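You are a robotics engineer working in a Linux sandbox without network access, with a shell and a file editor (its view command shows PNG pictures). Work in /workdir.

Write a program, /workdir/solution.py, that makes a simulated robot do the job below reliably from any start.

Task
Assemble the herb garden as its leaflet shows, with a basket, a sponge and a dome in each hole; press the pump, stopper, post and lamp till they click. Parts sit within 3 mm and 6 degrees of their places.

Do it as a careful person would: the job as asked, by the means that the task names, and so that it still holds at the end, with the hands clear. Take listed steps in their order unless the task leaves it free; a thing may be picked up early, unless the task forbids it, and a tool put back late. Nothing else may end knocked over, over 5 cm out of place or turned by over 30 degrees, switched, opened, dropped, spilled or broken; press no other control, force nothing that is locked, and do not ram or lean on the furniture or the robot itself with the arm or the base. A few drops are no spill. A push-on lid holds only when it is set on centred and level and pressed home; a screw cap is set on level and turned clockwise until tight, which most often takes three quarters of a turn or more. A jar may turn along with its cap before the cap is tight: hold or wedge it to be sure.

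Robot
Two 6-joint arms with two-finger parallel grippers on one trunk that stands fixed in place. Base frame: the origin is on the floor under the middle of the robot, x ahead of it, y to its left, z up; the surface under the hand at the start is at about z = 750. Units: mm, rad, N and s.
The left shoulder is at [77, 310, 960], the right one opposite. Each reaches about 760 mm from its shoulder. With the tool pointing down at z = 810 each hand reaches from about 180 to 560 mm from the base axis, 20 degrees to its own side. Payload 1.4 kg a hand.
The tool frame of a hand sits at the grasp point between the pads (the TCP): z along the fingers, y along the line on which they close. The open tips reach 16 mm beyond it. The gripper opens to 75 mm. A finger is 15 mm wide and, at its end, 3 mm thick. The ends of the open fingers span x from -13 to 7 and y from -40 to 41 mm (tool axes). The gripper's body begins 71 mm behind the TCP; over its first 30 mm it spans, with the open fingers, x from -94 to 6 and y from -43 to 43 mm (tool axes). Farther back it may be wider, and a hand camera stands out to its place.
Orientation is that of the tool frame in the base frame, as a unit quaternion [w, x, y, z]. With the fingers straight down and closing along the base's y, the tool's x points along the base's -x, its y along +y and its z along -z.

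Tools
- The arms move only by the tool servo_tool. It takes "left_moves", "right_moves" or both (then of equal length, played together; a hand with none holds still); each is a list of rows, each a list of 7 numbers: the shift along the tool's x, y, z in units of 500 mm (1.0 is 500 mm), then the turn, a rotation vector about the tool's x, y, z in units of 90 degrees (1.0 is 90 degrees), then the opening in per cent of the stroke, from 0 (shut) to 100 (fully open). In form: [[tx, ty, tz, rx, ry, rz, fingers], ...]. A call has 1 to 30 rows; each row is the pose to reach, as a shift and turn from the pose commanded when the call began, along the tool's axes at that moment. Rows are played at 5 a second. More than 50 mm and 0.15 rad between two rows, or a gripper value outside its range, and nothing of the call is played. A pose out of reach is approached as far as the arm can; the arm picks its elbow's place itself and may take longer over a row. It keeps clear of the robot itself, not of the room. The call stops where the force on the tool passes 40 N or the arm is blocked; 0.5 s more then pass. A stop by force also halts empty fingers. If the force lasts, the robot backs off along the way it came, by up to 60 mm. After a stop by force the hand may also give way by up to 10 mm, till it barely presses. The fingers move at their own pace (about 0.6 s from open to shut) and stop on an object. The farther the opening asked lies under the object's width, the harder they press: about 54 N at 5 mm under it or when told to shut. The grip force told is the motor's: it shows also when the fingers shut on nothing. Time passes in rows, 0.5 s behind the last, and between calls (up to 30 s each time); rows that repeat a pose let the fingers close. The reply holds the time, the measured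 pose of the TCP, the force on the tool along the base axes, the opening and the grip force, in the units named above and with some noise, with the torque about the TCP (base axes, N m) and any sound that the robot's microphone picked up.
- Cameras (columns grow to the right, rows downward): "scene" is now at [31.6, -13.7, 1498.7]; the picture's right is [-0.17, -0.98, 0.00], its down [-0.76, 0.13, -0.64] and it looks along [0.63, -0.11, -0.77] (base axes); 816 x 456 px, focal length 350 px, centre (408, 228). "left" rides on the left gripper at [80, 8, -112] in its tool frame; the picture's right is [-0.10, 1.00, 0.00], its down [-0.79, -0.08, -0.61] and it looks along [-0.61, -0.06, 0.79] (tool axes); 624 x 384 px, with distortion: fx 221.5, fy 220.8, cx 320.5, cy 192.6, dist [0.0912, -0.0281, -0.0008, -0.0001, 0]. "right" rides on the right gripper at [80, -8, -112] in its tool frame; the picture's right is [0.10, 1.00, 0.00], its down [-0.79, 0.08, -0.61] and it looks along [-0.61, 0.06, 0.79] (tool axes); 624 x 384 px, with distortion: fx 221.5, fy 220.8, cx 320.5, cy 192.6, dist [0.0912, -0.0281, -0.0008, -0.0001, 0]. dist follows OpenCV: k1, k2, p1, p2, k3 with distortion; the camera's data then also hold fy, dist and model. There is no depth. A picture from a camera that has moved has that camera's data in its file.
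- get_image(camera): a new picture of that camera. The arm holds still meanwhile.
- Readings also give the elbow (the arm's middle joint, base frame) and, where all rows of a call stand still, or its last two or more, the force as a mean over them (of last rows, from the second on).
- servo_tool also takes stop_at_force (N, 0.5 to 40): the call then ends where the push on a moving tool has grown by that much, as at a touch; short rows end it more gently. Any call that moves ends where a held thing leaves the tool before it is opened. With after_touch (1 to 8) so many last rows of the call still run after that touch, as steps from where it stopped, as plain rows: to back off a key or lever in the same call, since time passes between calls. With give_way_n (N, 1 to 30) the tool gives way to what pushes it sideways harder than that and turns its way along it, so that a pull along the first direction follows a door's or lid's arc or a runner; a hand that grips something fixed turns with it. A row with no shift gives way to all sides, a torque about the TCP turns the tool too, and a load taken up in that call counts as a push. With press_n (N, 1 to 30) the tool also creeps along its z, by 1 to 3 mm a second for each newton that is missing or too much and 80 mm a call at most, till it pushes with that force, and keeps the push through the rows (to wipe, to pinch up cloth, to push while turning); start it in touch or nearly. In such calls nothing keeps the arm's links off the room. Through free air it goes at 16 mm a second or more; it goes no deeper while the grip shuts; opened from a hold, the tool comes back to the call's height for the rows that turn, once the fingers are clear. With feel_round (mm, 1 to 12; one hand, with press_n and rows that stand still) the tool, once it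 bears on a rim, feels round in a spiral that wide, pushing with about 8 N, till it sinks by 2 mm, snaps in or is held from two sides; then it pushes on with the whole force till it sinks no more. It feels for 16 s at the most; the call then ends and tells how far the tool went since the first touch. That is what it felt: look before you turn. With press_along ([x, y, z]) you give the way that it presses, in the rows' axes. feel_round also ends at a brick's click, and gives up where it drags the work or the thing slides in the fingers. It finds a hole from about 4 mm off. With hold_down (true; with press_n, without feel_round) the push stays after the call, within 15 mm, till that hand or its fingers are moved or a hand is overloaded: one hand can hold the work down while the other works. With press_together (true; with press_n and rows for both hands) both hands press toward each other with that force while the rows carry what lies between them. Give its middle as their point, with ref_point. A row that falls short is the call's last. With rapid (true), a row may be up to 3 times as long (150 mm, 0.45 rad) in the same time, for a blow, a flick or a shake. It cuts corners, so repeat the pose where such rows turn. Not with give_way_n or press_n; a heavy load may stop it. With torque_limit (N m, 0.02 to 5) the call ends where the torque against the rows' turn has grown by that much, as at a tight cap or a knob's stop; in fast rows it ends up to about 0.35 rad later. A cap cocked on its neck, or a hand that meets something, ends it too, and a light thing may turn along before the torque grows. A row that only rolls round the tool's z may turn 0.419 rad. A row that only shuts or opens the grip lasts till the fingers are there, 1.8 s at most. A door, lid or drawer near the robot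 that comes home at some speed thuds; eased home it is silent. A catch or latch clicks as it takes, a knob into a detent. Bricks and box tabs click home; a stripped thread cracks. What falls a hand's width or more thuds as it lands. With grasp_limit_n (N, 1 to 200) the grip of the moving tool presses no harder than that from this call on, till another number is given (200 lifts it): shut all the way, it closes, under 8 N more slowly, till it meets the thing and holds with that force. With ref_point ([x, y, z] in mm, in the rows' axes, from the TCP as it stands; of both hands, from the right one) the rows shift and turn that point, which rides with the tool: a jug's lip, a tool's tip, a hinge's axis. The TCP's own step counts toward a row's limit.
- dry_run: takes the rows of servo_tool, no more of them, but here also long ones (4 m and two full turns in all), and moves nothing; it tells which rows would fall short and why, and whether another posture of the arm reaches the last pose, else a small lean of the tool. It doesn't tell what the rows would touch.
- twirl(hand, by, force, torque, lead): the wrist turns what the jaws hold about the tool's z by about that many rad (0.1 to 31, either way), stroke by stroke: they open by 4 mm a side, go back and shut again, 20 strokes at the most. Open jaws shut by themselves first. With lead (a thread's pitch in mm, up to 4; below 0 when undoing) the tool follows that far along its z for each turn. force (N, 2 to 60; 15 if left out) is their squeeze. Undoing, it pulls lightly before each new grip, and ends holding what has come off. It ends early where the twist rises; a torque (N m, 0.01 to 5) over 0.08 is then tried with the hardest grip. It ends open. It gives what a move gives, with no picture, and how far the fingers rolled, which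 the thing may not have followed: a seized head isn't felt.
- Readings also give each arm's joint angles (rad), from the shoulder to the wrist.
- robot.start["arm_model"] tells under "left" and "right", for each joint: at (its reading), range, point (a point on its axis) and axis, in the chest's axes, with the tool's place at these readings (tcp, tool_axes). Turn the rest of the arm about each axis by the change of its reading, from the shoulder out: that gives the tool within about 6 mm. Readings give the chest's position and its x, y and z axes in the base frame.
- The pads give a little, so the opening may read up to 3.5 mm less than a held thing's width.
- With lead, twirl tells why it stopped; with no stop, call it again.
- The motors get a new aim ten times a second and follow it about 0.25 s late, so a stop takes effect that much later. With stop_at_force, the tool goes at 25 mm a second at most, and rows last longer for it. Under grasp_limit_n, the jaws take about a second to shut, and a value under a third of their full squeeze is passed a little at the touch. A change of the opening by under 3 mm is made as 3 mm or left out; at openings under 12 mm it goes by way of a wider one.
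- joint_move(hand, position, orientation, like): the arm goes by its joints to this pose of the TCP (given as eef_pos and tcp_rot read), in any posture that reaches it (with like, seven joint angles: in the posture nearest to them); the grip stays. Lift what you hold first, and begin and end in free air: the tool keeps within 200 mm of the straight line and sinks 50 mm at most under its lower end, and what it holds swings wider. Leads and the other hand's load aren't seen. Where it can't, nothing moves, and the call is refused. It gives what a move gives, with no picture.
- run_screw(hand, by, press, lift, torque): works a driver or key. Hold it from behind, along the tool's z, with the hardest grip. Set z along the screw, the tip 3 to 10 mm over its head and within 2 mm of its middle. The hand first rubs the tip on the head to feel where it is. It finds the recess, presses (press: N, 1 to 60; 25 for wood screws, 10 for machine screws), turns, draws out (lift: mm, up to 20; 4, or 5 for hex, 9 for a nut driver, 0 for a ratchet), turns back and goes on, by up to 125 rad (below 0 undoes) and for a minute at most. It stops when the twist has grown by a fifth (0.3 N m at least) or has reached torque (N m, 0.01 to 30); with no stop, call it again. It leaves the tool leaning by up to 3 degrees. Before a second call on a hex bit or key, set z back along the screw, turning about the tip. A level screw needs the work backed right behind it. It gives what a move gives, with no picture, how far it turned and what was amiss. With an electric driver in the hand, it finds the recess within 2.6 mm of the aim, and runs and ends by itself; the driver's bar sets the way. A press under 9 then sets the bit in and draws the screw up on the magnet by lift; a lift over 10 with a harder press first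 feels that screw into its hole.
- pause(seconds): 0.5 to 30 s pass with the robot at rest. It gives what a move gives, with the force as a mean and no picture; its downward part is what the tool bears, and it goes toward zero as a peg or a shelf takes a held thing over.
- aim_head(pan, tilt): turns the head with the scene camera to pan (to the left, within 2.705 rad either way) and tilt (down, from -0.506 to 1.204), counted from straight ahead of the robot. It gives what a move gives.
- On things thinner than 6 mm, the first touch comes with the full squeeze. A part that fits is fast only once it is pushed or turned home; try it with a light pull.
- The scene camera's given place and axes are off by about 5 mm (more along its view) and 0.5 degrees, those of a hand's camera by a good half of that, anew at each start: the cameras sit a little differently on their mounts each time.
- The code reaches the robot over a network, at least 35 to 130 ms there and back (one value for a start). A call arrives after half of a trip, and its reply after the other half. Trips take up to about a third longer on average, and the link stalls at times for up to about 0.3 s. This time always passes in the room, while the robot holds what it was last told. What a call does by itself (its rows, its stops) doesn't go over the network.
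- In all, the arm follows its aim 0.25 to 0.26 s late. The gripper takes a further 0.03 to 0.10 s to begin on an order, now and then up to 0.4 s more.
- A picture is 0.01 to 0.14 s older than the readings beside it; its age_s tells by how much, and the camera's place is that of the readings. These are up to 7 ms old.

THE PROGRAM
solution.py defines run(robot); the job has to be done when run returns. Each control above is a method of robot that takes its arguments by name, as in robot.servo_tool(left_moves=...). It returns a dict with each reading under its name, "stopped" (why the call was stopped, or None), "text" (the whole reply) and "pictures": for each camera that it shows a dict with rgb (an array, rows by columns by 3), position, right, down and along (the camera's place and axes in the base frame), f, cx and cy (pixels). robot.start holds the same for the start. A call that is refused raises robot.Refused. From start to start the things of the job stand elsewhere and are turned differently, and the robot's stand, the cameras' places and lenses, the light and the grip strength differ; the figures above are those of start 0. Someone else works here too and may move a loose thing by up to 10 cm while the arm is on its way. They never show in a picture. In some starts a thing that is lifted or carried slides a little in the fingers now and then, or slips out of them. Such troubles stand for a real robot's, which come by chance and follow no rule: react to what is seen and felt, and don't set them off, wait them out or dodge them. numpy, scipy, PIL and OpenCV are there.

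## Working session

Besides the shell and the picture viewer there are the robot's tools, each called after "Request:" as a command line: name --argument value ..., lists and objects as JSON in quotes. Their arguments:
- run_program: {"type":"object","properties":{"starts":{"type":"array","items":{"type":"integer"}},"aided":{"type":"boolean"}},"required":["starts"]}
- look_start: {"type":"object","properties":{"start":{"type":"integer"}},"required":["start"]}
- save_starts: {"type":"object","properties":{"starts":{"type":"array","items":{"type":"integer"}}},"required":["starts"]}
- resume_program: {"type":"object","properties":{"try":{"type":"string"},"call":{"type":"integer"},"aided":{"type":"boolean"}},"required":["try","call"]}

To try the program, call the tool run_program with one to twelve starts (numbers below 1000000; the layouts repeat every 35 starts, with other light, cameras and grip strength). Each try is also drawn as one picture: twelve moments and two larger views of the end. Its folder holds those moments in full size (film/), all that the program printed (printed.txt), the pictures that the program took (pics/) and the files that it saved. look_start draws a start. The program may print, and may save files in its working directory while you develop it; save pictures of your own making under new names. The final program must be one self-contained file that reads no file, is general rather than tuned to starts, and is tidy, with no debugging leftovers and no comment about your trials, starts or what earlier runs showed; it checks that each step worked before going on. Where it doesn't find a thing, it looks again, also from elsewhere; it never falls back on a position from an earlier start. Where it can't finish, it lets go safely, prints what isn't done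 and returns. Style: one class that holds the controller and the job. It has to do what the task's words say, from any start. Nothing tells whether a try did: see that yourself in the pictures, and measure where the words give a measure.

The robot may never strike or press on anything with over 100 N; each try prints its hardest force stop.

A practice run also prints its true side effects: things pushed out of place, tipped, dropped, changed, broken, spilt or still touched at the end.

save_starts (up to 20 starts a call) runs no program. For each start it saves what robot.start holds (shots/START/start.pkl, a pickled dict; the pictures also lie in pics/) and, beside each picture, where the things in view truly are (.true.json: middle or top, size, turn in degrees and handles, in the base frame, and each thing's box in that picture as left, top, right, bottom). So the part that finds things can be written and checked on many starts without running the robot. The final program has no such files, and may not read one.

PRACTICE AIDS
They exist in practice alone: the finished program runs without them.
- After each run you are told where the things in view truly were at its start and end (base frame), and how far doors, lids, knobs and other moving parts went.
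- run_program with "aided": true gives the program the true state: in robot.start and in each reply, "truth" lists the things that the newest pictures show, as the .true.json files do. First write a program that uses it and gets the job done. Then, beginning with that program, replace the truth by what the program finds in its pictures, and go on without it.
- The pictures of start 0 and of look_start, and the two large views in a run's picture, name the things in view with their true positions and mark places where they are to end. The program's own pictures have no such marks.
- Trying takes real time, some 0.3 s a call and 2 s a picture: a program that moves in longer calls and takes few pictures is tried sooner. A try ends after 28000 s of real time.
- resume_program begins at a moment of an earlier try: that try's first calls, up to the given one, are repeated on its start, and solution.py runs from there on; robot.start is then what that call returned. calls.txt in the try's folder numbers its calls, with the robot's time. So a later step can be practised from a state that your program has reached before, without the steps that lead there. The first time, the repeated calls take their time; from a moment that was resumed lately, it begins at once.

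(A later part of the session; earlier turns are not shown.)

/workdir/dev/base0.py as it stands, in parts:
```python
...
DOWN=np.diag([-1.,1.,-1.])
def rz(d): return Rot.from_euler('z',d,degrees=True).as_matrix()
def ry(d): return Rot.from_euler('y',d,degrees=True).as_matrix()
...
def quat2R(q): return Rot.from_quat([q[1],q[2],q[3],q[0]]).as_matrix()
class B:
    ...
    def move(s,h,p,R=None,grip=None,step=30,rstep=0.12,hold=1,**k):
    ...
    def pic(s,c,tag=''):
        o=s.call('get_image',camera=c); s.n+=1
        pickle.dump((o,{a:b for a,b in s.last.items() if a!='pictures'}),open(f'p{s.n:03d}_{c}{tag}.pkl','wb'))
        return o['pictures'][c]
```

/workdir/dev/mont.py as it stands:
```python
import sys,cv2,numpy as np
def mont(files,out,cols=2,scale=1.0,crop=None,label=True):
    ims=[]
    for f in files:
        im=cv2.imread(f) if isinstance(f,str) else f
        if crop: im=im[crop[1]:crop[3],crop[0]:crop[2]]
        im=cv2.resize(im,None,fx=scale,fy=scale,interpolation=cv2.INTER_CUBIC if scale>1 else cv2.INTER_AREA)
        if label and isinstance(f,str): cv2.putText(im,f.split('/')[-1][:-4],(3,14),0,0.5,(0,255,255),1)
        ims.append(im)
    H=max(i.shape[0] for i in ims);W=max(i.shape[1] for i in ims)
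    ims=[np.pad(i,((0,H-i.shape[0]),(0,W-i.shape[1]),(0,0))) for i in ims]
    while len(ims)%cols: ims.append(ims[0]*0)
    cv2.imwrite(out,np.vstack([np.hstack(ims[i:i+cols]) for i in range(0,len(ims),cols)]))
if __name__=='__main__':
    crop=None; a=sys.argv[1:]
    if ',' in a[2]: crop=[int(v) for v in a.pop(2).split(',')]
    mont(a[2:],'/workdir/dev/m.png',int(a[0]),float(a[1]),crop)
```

```bash
cd /workdir; cat >> dev/base0.py <<'E'
LO=np.array([-2.583,-1.536,0.035,-1.536,0.035,-2.059]);HI=np.array([3.019,2.059,3.054,1.536,3.107,2.059])
def ik(h,p,R):
    sg=1 if h=='right' else -1
    W=np.array(p,float)-R@[44,0,166.3]-[60,-300*sg,960]
    psi=np.arctan2(W[1],W[0]); A=rz(-np.degrees(psi))@R
    z=A[:,2]; phi=np.arctan2(-z[2],z[0]); side=np.arcsin(np.clip(z[1],-1,1))
    r=np.hypot(W[0],W[1])-20-74*np.cos(phi); hh=W[2]+74*np.sin(phi)
    d=np.hypot(r,hh); L1,L2=264,252.24
    c=(d*d-L1*L1-L2*L2)/(2*L1*L2)
    if c>1: return None,-(d-L1-L2)/100-0.01
    bend=np.arccos(max(c,-1))
    q1=np.arctan2(r,hh)-np.arctan2(L2*np.sin(bend),L1+L2*np.cos(bend))
    q3=bend+np.pi/2-np.arctan2(245,60)
    q4=phi-q1-(q3-np.pi/2)
    Bm=(ry(np.degrees(phi))@rz(np.degrees(side))@np.array([[0,0,1],[0,1,0],[-1,0,0.]])).T@A
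    roll=np.arctan2(Bm[1,0],Bm[0,0])
    q=np.array([sg*psi,q1,q3,q4,np.pi/2-sg*side,sg*roll])
    return q,min((q-LO).min(),(HI-q).min(),bend-0.15)
def ori(yaw,tilt=0): return rz(yaw)@ry(-tilt)@DOWN
E
python3 - <<'E'
exec(open('/workdir/dev/base0.py').read())
for n,k,o in pickle.load(open('/workdir/runs/005_start4/log.pkl','rb')):
    if n=='servo_tool':
        for h in ('right',): print(np.round(ik(h,o[h+'_eef_pos'],quat2R(o[h+'_tcp_rot']))[0],3),o[h+'_joint angles'])
h='left';print(np.round(ik(h,o[h+'_eef_pos'],quat2R(o[h+'_tcp_rot']))[0],3),o[h+'_joint angles'])
print('reach range of radial distance; rows z, cols tilt')
for z in (770,810,850,900,950,1000,1050,1100):
    s=f'{z} '
    for t in (0,10,20,30,40,50,60,75,90):
        ok=[r for r in range(80,800,5) if ik('right',[60+r,-300,z],ori(0,t))[1]>0.03]
        s+=f' {t}:{ok[0]}-{ok[-1]}' if ok else f' {t}:--'
    print(s)
print('with roll 90')
for z in (770,810,850,900,950,1000,1050):
    ok=[r for r in range(80,800,5) if ik('right',[60+r,-300,z],ori(90,0))[1]>0.03]
    print(z,ok[:1],ok[-1:])
E
```

```text
[-1.224  0.125  1.618  1.401  1.574 -0.522] [-1.223, 0.124, 0.0, 1.62, 1.4, 1.574, -0.522]
[-0.261  0.501  1.104  1.519  1.566 -0.267] [-0.262, 0.503, 0.0, 1.103, 1.52, 1.566, -0.267]
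[-0.262  0.502  1.103  1.519  1.566 -0.266] [-0.262, 0.503, 0.0, 1.103, 1.52, 1.566, -0.265]
[0.378 0.368 1.344 0.952 1.744 0.332] [0.379, 0.37, 0.0, 1.34, 0.955, 1.744, 0.33]
[0.314 0.977 0.319 1.318 1.737 0.282] [0.314, 0.979, 0.0, 0.316, 1.319, 1.737, 0.281]
[0.309 1.008 0.317 1.321 1.734 0.276] [0.309, 1.004, 0.0, 0.325, 1.316, 1.735, 0.276]Traceback (most recent call last):
  File "<stdin>", line 5, in <module>
KeyError: 'left_eef_pos'
```

```bash
cd /workdir; python3 - <<'E'
exec(open('/workdir/dev/base0.py').read())
o=pickle.load(open('shots/0/start.pkl','rb'))
h='left';print(np.round(ik(h,o[h+'_eef_pos'],quat2R(o[h+'_tcp_rot']))[0],3),o[h+'_joint angles'])
print('reach range of radial distance; rows z, cols tilt')
for z in (770,810,850,900,950,1000,1050,1100):
    s=f'{z} '
    for t in (0,10,20,30,40,50,60,75,90):
        ok=[r for r in range(80,800,5) if ik('right',[60+r,-300,z],ori(0,t))[1]>0.03]
        s+=f' {t}:{ok[0]}-{ok[-1]}' if ok else f' {t}:--'
    print(s)
print('with roll 90')
for z in (770,810,850,900,950,1000,1050):
    ok=[r for r in range(80,800,5) if ik('right',[60+r,-300,z],ori(90,0))[1]>0.03]
    print(z,ok[:1],ok[-1:])
import json
for s in range(35):
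    th={}
    for c in ['scene','left','right']:
        for t in json.load(open(f'shots/{s}/pics/000_{c}.true.json'))['things']:
            th.setdefault(t['name'],{})[tuple(t['centre'])]=t
    T=list(th['garden tank'].values())[0]; c=np.array(T['centre']); Rz=rz(T['yaw'])
    o=c+Rz@[0,-15,0]
    holes=[o+Rz@[a,b,0] for a in(-70,70) for b in (-30,30)]
    sock=o+Rz@[0,82,0]
    dl=lambda p:int(np.hypot(p[0]-60,p[1]-300)); dr=lambda p:int(np.hypot(p[0]-60,p[1]+300))
    print(s,int(T['yaw']),'holes L',sorted(dl(p) for p in holes),'R',sorted(dr(p) for p in holes),'sock R',dr(sock),'bask L',[dl(p) for p in th['net basket']],'R',[dr(p) for p in th['net basket']][2:],'pump',dl(list(th['water pump'])[0]),dr(list(th['water pump'])[0]))
E
```

```text
[-0.534  0.105  1.627  1.411  1.581 -0.532] [-0.536, 0.105, 0.0, 1.627, 1.41, 1.581, -0.532]
reach range of radial distance; rows z, cols tilt
770  0:80-485 10:95-525 20:140-570 30:190-610 40:235-650 50:270-685 60:310-715 75:460-745 90:585-750
810  0:80-480 10:80-520 20:80-565 30:150-605 40:210-650 50:265-685 60:300-720 75:420-750 90:565-760
850  0:80-470 10:80-510 20:80-555 30:80-600 40:115-640 50:230-680 60:290-715 75:350-750 90:535-770
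900  0:80-450 10:80-495 20:80-540 30:80-585 40:95-630 50:140-670 60:185-710 75:325-750 90:475-770
950  0:80-410 10:80-470 20:80-520 30:80-565 40:80-610 50:110-655 60:160-695 75:220-745 90:350-770
1000  0:110-340 10:85-430 20:80-490 30:80-535 40:80-585 50:100-635 60:125-680 75:195-730 90:300-765
1050  0:-- 10:165-345 20:115-445 30:85-500 40:80-555 50:100-605 60:125-655 75:160-715 90:225-755
1100  0:-- 10:-- 20:210-345 30:135-455 40:95-515 50:100-570 60:125-620 75:150-690 90:190-740
with roll 90
770 [90] [525]
810 [80] [520]
850 [80] [515]
900 [80] [490]
950 [80] [450]
1000 [145] [380]
1050 [] []
0 76 holes L [591, 646, 660, 710] R [445, 499, 524, 570] sock R 439 bask L [540, 549, 566, 591] R [689, 647] pump 371 502
1 -79 holes L [598, 632, 721, 749] R [436, 440, 496, 499] sock R 545 bask L [520, 539, 567, 602] R [641, 606] pump 399 440
2 -95 holes L [630, 674, 737, 775] R [387, 413, 447, 470] sock R 504 bask L [491, 516, 549, 589] R [579, 544] pump 399 380
3 -90 holes L [492, 542, 583, 626] R [441, 497, 514, 563] sock R 572 bask L [544, 540, 544, 558] R [755, 708] pump 327 584
4 -90 holes L [605, 642, 721, 753] R [363, 381, 423, 438] sock R 477 bask L [506, 529, 559, 597] R [590, 553] pump 400 393
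5 -111 holes L [503, 558, 561, 611] R [388, 432, 499, 534] sock R 518 bask L [490, 492, 504, 526] R [685, 637] pump 302 515
6 -79 holes L [598, 631, 721, 749] R [428, 430, 488, 489] sock R 535 bask L [545, 560, 583, 613] R [659, 621] pump 401 463
7 -56 holes L [453, 470, 590, 603] R [439, 444, 499, 503] sock R 548 bask L [495, 490, 495, 510] R [721, 670] pump 280 559
8 -100 holes L [483, 532, 579, 620] R [321, 375, 409, 452] sock R 453 bask L [440, 451, 472, 502] R [614, 567] pump 293 447
9 -89 holes L [542, 579, 662, 692] R [323, 359, 383, 414] sock R 444 bask L [447, 464, 492, 528] R [580, 537] pump 330 403
10 90 holes L [520, 568, 617, 658] R [429, 486, 491, 542] sock R 410 bask L [490, 492, 504, 526] R [685, 637] pump 302 515
11 -90 holes L [579, 623, 685, 723] R [414, 453, 473, 508] sock R 536 bask L [545, 560, 583, 613] R [659, 621] pump 401 463
12 86 holes L [625, 671, 726, 766] R [425, 460, 485, 516] sock R 387 bask L [506, 529, 559, 597] R [590, 553] pump 400 393
13 -180 holes L [497, 545, 594, 635] R [346, 376, 475, 498] sock R 393 bask L [440, 451, 472, 502] R [614, 567] pump 293 447
14 -93 holes L [472, 521, 569, 610] R [381, 436, 461, 507] sock R 513 bask L [490, 492, 504, 526] R [685, 637] pump 302 515
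15 -92 holes L [563, 605, 672, 708] R [367, 409, 426, 464] sock R 490 bask L [496, 512, 537, 570] R [619, 578] pump 364 432
16 -170 holes L [510, 566, 580, 629] R [312, 329, 450, 462] sock R 376 bask L [440, 451, 472, 502] R [614, 567] pump 293 447
17 -97 holes L [436, 484, 536, 576] R [317, 368, 412, 452] sock R 449 bask L [390, 393, 408, 434] R [617, 564] pump 222 472
18 -170 holes L [503, 555, 586, 631] R [369, 389, 505, 520] sock R 428 bask L [490, 500, 518, 546] R [651, 606] pump 331 472
19 -175 holes L [519, 572, 601, 648] R [322, 343, 458, 473] sock R 381 bask L [440, 451, 472, 502] R [614, 567] pump 293 447
20 -93 holes L [477, 524, 579, 618] R [361, 416, 437, 484] sock R 492 bask L [440, 442, 456, 480] R [650, 600] pump 261 492
21 103 holes L [595, 629, 719, 747] R [449, 451, 509, 510] sock R 393 bask L [496, 512, 537, 570] R [619, 578] pump 364 432
22 -84 holes L [446, 486, 564, 595] R [352, 410, 416, 466] sock R 481 bask L [440, 442, 456, 480] R [650, 600] pump 261 492
23 -12 holes L [489, 531, 599, 634] R [307, 349, 424, 455] sock R 435 bask L [440, 442, 456, 480] R [650, 600] pump 261 492
24 -91 holes L [497, 539, 610, 644] R [326, 384, 386, 436] sock R 454 bask L [440, 451, 472, 502] R [614, 567] pump 293 447
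25 -74 holes L [575, 602, 705, 727] R [402, 408, 461, 467] sock R 511 bask L [496, 512, 537, 570] R [619, 578] pump 364 432
26 -102 holes L [482, 532, 572, 615] R [326, 378, 419, 460] sock R 458 bask L [440, 451, 472, 502] R [614, 567] pump 293 447
27 32 holes L [566, 568, 626, 627] R [258, 276, 395, 408] sock R 322 bask L [397, 417, 448, 487] R [543, 496] pump 301 380
28 48 holes L [613, 649, 672, 706] R [293, 338, 406, 439] sock R 319 bask L [458, 483, 516, 557] R [549, 510] pump 370 362
29 -104 holes L [426, 478, 511, 556] R [315, 360, 427, 461] sock R 445 bask L [390, 393, 408, 434] R [617, 564] pump 222 472
30 -82 holes L [544, 578, 667, 695] R [371, 394, 431, 451] sock R 487 bask L [496, 512, 537, 570] R [619, 578] pump 364 432
31 90 holes L [510, 558, 605, 647] R [431, 488, 498, 548] sock R 415 bask L [490, 492, 504, 526] R [685, 637] pump 302 515
32 -71 holes L [526, 545, 662, 677] R [341, 345, 401, 404] sock R 448 bask L [447, 464, 492, 528] R [580, 537] pump 330 403
33 -95 holes L [612, 656, 719, 756] R [378, 410, 438, 466] sock R 498 bask L [506, 529, 559, 597] R [590, 553] pump 400 393
34 -91 holes L [452, 497, 558, 595] R [347, 402, 425, 472] sock R 478 bask L [440, 442, 456, 480] R [650, 600] pump 261 492
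```

```bash
cd /workdir; cat > dev/cam.py <<'E'
import numpy as np,cv2,pickle,json
def load(run,name):
    j=json.load(open(f'/workdir/{run}/pics/{name}.json')); j={k:(np.array(v,float) if isinstance(v,list) else v) for k,v in j.items()}
    j['rgb']=cv2.imread(f'/workdir/{run}/pics/{name}.png')[:,:,::-1].copy(); return j
def KD(c): return np.array([[c['f'],0,c['cx']],[0,c.get('fy',c['f']),c['cy']],[0,0,1.]]),np.array(c.get('dist',np.zeros(5)),float)
def axes(c):
    u,_,v=np.linalg.svd(np.array([c['right'],c['down'],c['along']]).T); return u@v
def ray(c,uv):
    K,D=KD(c); n=cv2.undistortPoints(np.array(uv,float).reshape(-1,1,2),K,D).reshape(-1,2)
    return np.c_[n,np.ones(len(n))]@axes(c).T
def onz(c,uv,z):
    d=ray(c,uv); return c['position']+d*((z-c['position'][2])/d[:,2])[:,None]
def proj(c,P):
    K,D=KD(c); X=(np.array(P,float).reshape(-1,3)-c['position'])@axes(c)
    return cv2.projectPoints(X,np.zeros(3),np.zeros(3),K,D)[0].reshape(-1,2)
E
python3 - <<'E'
import sys; sys.path.insert(0,'/workdir/dev')
from cam import *
c=load('runs/005_start4','002_scene')
f=lambda x,y:(390+x/5.733,120+(y-928)/5.733)
print(onz(c,[f(680,1305)],774))
for z in (900,920,940,960,980): print(onz(c,[f(775,1050)],z))
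print('tray2',onz(c,[f(550,1270),f(1000,1180),f(1325,1635),f(790,1760)],778))
print('lamp',onz(c,[f(695,1360),f(1045,1300),f(1062,1350),f(715,1425),f(815,1235)],790))
print('deck',onz(c,[f(720,1505),f(1125,1425),f(1260,1630),f(830,1725)],778))
E
```

```text
[[ 548.01833484 -471.74269731  774.        ]]
[[ 604.51191782 -509.79048671  900.        ]]
[[ 584.79310806 -493.05119963  920.        ]]
[[ 565.07429829 -476.31191255  940.        ]]
[[ 545.35548853 -459.57262547  960.        ]]
[[ 525.63667876 -442.83333839  980.        ]]
tray2 [[ 585.94985059 -408.21812601  778.        ]
 [ 591.31184124 -691.62115911  778.        ]
 [ 276.66591249 -690.15847494  778.        ]
 [ 274.73098663 -405.5594471   778.        ]]
lamp [[ 498.6747652  -453.64428051  790.        ]
 [ 493.76762225 -658.04657542  790.        ]
 [ 459.89777258 -648.53380323  790.        ]
 [ 456.08680664 -445.89119559  790.        ]
 [ 566.83817054 -556.82467332  790.        ]]
deck [[ 415.49690886 -434.2840419   778.        ]
 [ 413.74016792 -664.95126016  778.        ]
 [ 286.44142306 -660.85616422  778.        ]
 [ 287.15768132 -432.06435488  778.        ]]
```

```bash
cd /workdir; cat dev/base0.py > solution.py; cat >> solution.py <<'E'
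def run(robot):
    b=B(robot)
    def v(h,p,yaw,tilt,pic=True):
        m=ik(h,p,ori(yaw,tilt))[1]
        if m<0.01: print('unreach',p,yaw,tilt,m); return
        b.move(h,p,ori(yaw,tilt))
        if pic: b.pic(h)
    v('right',[150,-560,1000],-40,0,False); b.pic('scene')
    v('left',[330,200,950],0,0); v('left',[330,120,880],0,0); v('left',[300,95,850],0,0); v('left',[300,205,830],0,0)
    v('left',[380,200,850],0,0); v('left',[450,200,870],0,0);v('left',[520,200,860],0,10);v('left',[540,200,880],0,20)
    v('left',[500,200,870],0,30); v('left',[400,200,950],0,10,False); v('left',[200,500,1000],30,0,False)
    v('right',[330,-445,1000],0,0); v('right',[350,-445,900],0,0); v('right',[320,-445,850],0,0)
    v('right',[430,-470,900],0,0);v('right',[490,-480,860],0,0);v('right',[490,-480,850],0,30)
    v('right',[400,-400,960],0,20); v('right',[430,-380,990],0,20); v('right',[500,-370,1000],0,20)
    v('right',[400,-330,1000],0,20,False);v('right',[440,-290,960],-40,40)
    v('right',[440,-160,1000],0,15); v('right',[440,-160,930],0,0); v('right',[420,-160,870],0,0); v('right',[490,-160,900],0,10)
    v('right',[520,-160,890],0,15);v('right',[480,-160,900],0,40); v('right',[430,-140,920],70,0); v('right',[380,-150,920],0,-15)
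    pickle.dump(b.log,open('log.pkl','wb'))
E
```

```text
(no output)
```

Request:
run_program --starts '[24]' --aided true

```text
start 24: the program ran to its end; ended at 62 s after 59 calls; force stops 0; side effects: none; picture: runs/006_start24/film.png
truly, at the start (base frame, mm): garden tank middle [423.0, -153.0, 798.0], turned -91.0 degrees; planting deck middle [298.0, -445.0, 787.0], turned -90.0 degrees; net basket middle [500.0, 271.0, 798.0], turned -90.0 degrees; seed sponge middle [428.0, 271.0, 802.0], turned -90.0 degrees; sprouting dome middle [352.0, 273.0, 792.0], turned -90.0 degrees; net basket middle [500.0, 200.0, 798.0], turned -90.0 degrees; seed sponge middle [428.0, 200.0, 802.0], turned -90.0 degrees; sprouting dome middle [352.0, 201.0, 792.0], turned -90.0 degrees; net basket middle [500.0, 129.0, 798.0], turned -90.0 degrees; seed sponge middle [428.0, 129.0, 802.0], turned -90.0 degrees; sprouting dome middle [352.0, 129.0, 792.0], turned -90.0 degrees; net basket middle [500.0, 58.0, 798.0], turned -90.0 degrees; seed sponge middle [428.0, 58.0, 802.0], turned -90.0 degrees; sprouting dome middle [352.0, 56.0, 792.0], turned -90.0 degrees; water pump middle [270.0, 95.0, 795.0], turned -90.0 degrees; filler stopper middle [270.0, 205.0, 784.0], turned -90.0 degrees
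truly, at the end (base frame, mm): garden tank middle [423.0, -153.0, 798.0], turned -91.0 degrees; planting deck middle [298.0, -445.0, 787.0], turned -90.0 degrees; net basket middle [500.0, 271.0, 798.0], turned -90.0 degrees; seed sponge middle [428.0, 271.0, 802.0], turned -90.0 degrees; sprouting dome middle [352.0, 273.0, 792.0], turned -90.0 degrees; net basket middle [500.0, 200.0, 798.0], turned -90.0 degrees; seed sponge middle [428.0, 200.0, 802.0], turned -90.0 degrees; sprouting dome middle [352.0, 201.0, 792.0], turned -90.0 degrees; net basket middle [500.0, 129.0, 798.0], turned -90.0 degrees; seed sponge middle [428.0, 129.0, 802.0], turned -90.0 degrees; sprouting dome middle [352.0, 129.0, 792.0], turned -90.0 degrees; net basket middle [500.0, 58.0, 798.0], turned -90.0 degrees; seed sponge middle [428.0, 58.0, 802.0], turned -90.0 degrees; sprouting dome middle [352.0, 56.0, 792.0], turned -90.0 degrees; water pump middle [270.0, 95.0, 795.0], turned -90.0 degrees; filler stopper middle [270.0, 205.0, 784.0], turned -90.0 degrees
0 -445  900] err [ 0.1 -0.6  5.4] [ 0.  -0.5  0.5] None [] [-1.5, 0.4, 1.8] [-0.412, 0.379, 0.0, 1.67, 1.086, 1.567, -0.419]
move right [ 320 -445  850] err [-0.2  3.4 -4.8] [ 0.3  0.9 -0.1] None [] [7.4, -1.8, -0.8] [-0.436, 0.379, 0.0, 1.929, 0.85, 1.571, -0.435]
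move right [ 430 -470  900] err [-3.3 -4.3  5.8] [-0.2 -0.7  0.1] None [] [-7.3, 2.8, -1.4] [-0.401, 0.707, 0.0, 1.161, 1.262, 1.569, -0.403]
move right [ 490 -480  860] err [-1.8  0.5 -2.1] [0.1 0.1 0.1] None [] [-14.0, 4.9, -3.5] [-0.363, 1.089, 0.0, 0.66, 1.395, 1.569, -0.365]
move right [ 490 -480  850] err [ 5.7  2.8 -7.9] [-0.5  0.8 -0. ] None [] [8.5, -4.5, -0.9] [-0.421, 0.592, 0.0, 1.646, 0.429, 1.379, -0.375]
move right [ 400 -400  960] err [-2.4 -3.6  0.2] [ 0.7 -0.1  0.1] None [] [4.6, -2.3, -0.8] [-0.318, 0.164, 0.0, 1.723, 0.925, 1.452, -0.298]
move right [ 430 -380  990] err [-1.1 -0.1  6.4] [-0.2 -1.  -0. ] None [] [-4.9, 0.6, -2.8] [-0.223, 0.237, 0.0, 1.494, 1.052, 1.494, -0.209]
move right [ 500 -370 1000] err [0.4 0.6 0.3] [ 0.  -0.  -0.2] None [] [-7.5, 0.8, -3.6] [-0.162, 0.559, 0.0, 1.023, 1.215, 1.517, -0.148]
move right [ 400 -330 1000] err [-0.9  0.3 -4.6] [ 0.2  1.5 -0.1] None [] [5.2, -2.0, 2.2] [-0.093, 0.129, 0.0, 1.621, 1.068, 1.536, -0.084]
move right [ 440 -290  960] err [1.  2.2 6.7] [-0.1 -1.2  0.3] None [] [0.4, -0.4, 2.0] [0.182, 0.08, 0.0, 1.881, 0.667, 2.093, 0.738]
move right [ 440 -160 1000] err [ 0.9 -4.5 -5. ] [-0.2 -0.3 -1. ] None [] [-5.7, -2.7, -3.6] [0.344, 0.456, 0.0, 1.19, 1.248, 1.667, 0.349]
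move right [ 440 -160  930] err [-3.4  4.6  0.9] [-0.1  0.2  0.7] None [] [-10.2, -2.9, -3.8] [0.333, 0.721, 0.0, 1.04, 1.384, 1.571, 0.319]
move right [ 420 -160  870] err [ 0.1 -2.  -6.8] [-0.6  1.1  0.5] None [] [5.7, 2.7, -0.5] [0.33, 0.689, 0.0, 1.367, 1.108, 1.573, 0.323]
move right [ 490 -160  900] err [0.7 4.  7.3] [ 1.2 -0.8 -0.2] None [] [-9.2, -1.4, -4.1] [0.307, 0.742, 0.0, 1.082, 1.131, 1.609, 0.309]
move right [ 520 -160  890] err [-3.4 -2.2  1. ] [-0.3  0.3 -0.2] None [] [-1.3, 0.3, 0.3] [0.295, 0.791, 0.0, 1.063, 1.044, 1.649, 0.286]
move right [ 480 -160  900] err [ 4.7 -2.8 -7.4] [ 0.   0.7 -0.1] None [] [2.6, 0.1, -0.7] [0.37, 0.323, 0.0, 1.906, 0.262, 1.803, 0.293]
move right [ 430 -140  920] err [-1.4 -0.6  5.6] [ 0.1 -1.2 -0.5] None [] [-6.2, -2.3, -2.4] [0.485, 0.635, 0.0, 1.201, 1.288, 1.58, -0.73]
move right [ 380 -150  920] err [ 9.   4.1 -3.9] [ 0.3 -1.8  1.2] None [] [2.2, 0.8, 0.2] [0.361, 0.761, 0.0, 1.094, 1.503, 1.489, 0.332]
```

```bash
cd /workdir; ls runs/006_start24/pics/*.png | xargs -n1 basename | tr '\n' ' '; python3 dev/mont.py 3 1.0 0,0,624,280 $(ls runs/006_start24/pics/*left.png | tail -n +2)
```

```text
000_left.png 000_right.png 000_scene.png 002_scene.png 004_left.png 006_left.png 009_left.png 011_left.png 013_left.png 015_left.png 018_left.png 020_left.png 022_left.png 028_right.png 030_right.png 032_right.png 035_right.png 037_right.png 039_right.png 042_right.png 044_right.png 046_right.png 050_right.png 052_right.png 054_right.png 057_right.png 059_right.png 061_right.png 063_right.png 066_right.png 068_right.png 
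```

View /workdir/dev/m.png

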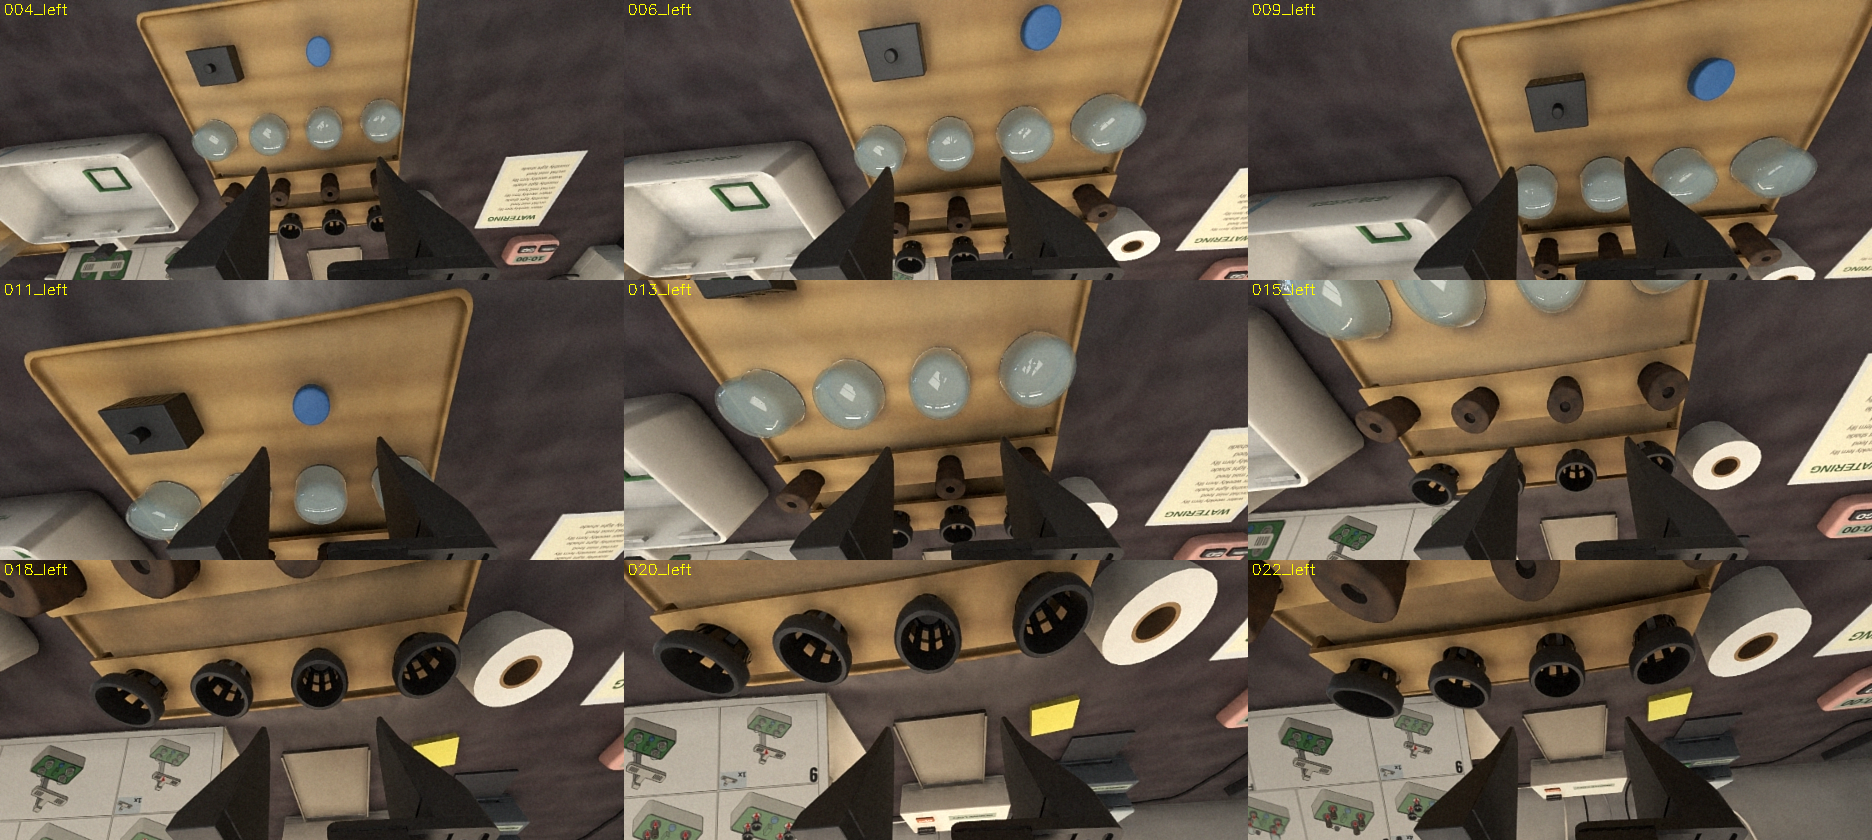

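```bash
cd /workdir; python3 dev/mont.py 3 1.0 0,0,624,280 $(ls runs/006_start24/pics/*right.png | tail -n +2)
```

```text
(no output)
```

View /workdir/dev/m.png

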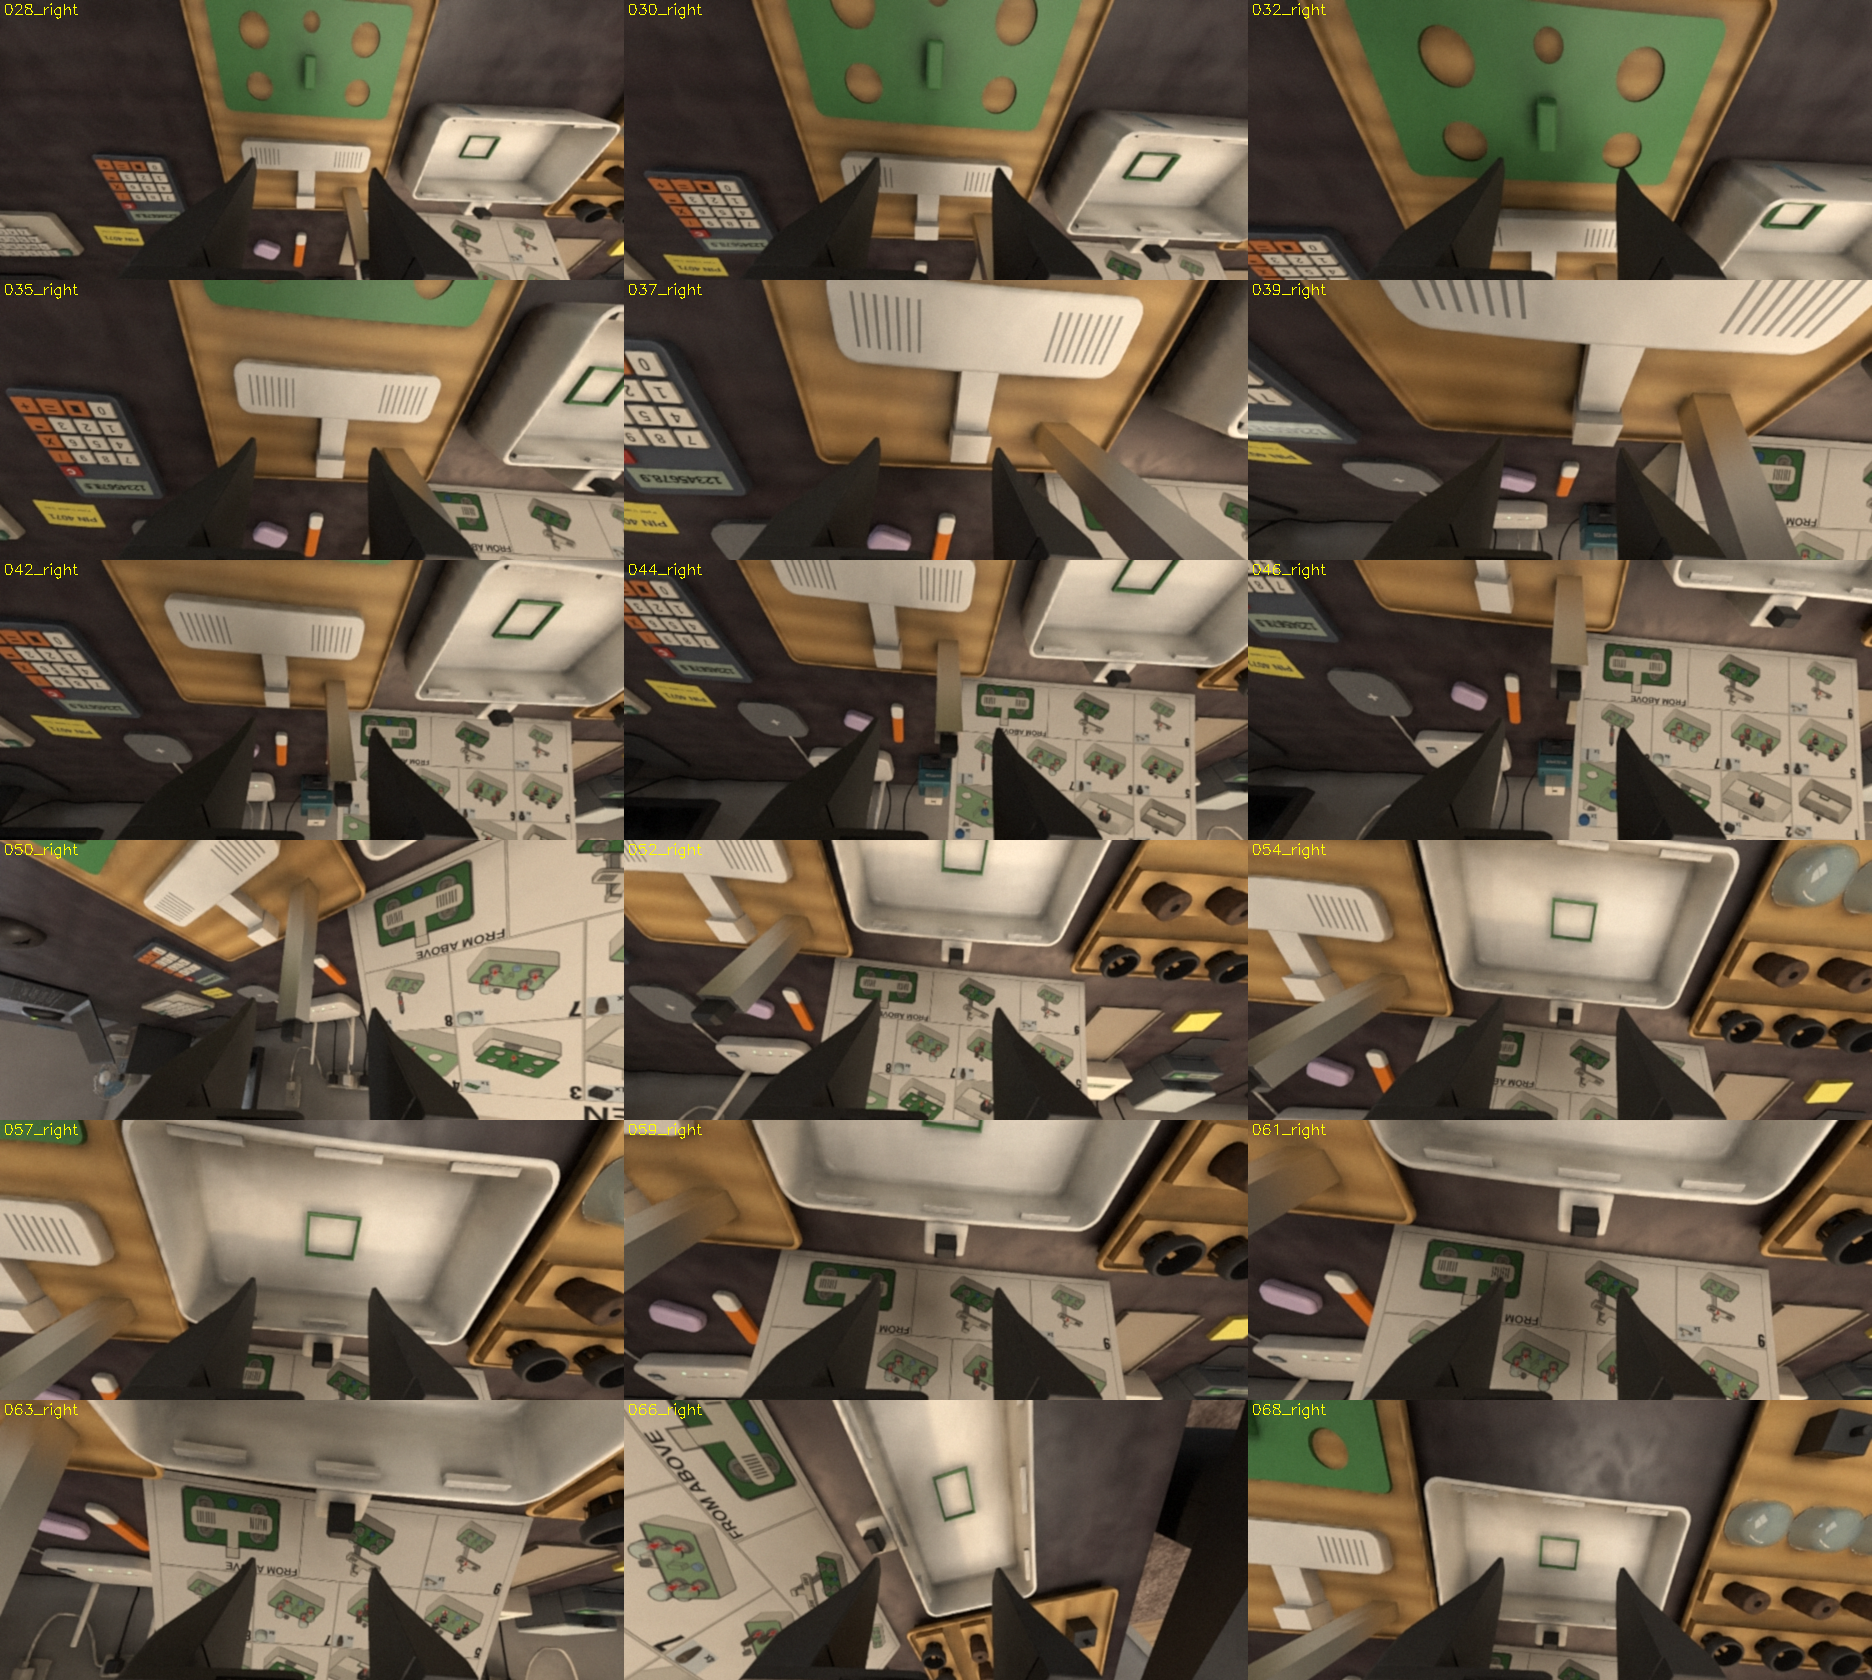

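```bash
cd /workdir; cat > dev/zoom.py <<'E'
import sys,cv2,numpy as np
def zoom(f,box,sc,gamma=1.0,grid=True):
    im=cv2.imread(f) if isinstance(f,str) else f
    x0,y0,x1,y1=box; im=im[y0:y1,x0:x1]
    im=cv2.resize(im,None,fx=sc,fy=sc,interpolation=cv2.INTER_CUBIC)
    im=(255*(im/255.)**gamma).astype(np.uint8)
    if grid:
        st=10 if sc>=4 else 20
        for x in range((x0+st-1)//st*st,x1,st):
            X=int((x-x0+.5)*sc); cv2.line(im,(X,0),(X,6),(0,255,255),1)
            if x%(2*st)==0: cv2.putText(im,str(x),(X-12,18),0,0.4,(0,255,255),1)
        for y in range((y0+st-1)//st*st,y1,st):
            Y=int((y-y0+.5)*sc); cv2.line(im,(0,Y),(6,Y),(0,255,255),1)
            if y%(2*st)==0: cv2.putText(im,str(y),(8,Y+4),0,0.4,(0,255,255),1)
    return im
def pack(ims,W=1800,out='/workdir/dev/m.png'):
    rows=[];cur=[];w=0
    for i in ims:
        if cur and w+i.shape[1]>W: rows.append(cur);cur=[];w=0
        cur.append(i);w+=i.shape[1]+4
    rows.append(cur);R=[]
    for r in rows:
        H=max(i.shape[0] for i in r)+4
        R.append(np.hstack([np.pad(i,((0,H-i.shape[0]),(0,4),(0,0))) for i in r]))
    Wm=max(r.shape[1] for r in R)
    cv2.imwrite(out,np.vstack([np.pad(r,((0,0),(0,Wm-r.shape[1]),(0,0))) for r in R]))
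E
python3 - <<'E'
import sys; sys.path.insert(0,'/workdir/dev')
from zoom import *
P='/workdir/runs/006_start24/pics/'
pack([zoom(P+'020_left.png',(140,25,350,110),5,.55),zoom(P+'022_left.png',(170,60,345,160),4,.55),zoom(P+'015_left.png',(100,70,350,175),4,.6),zoom(P+'013_left.png',(180,60,360,230),4,.8),
zoom(P+'011_left.png',(90,95,340,185),4,.7),zoom(P+'009_left.png',(420,50,500,110),6,.8),zoom(P+'063_right.png',(290,50,390,150),4,.6),zoom(P+'061_right.png',(290,40,380,130),5,.6),zoom(P+'052_right.png',(50,130,140,210),5,.6),zoom(P+'039_right.png',(300,50,400,175),4,1),zoom(P+'050_right.png',(200,30,330,215),3,.7)])
E
```

```text
(no output)
```

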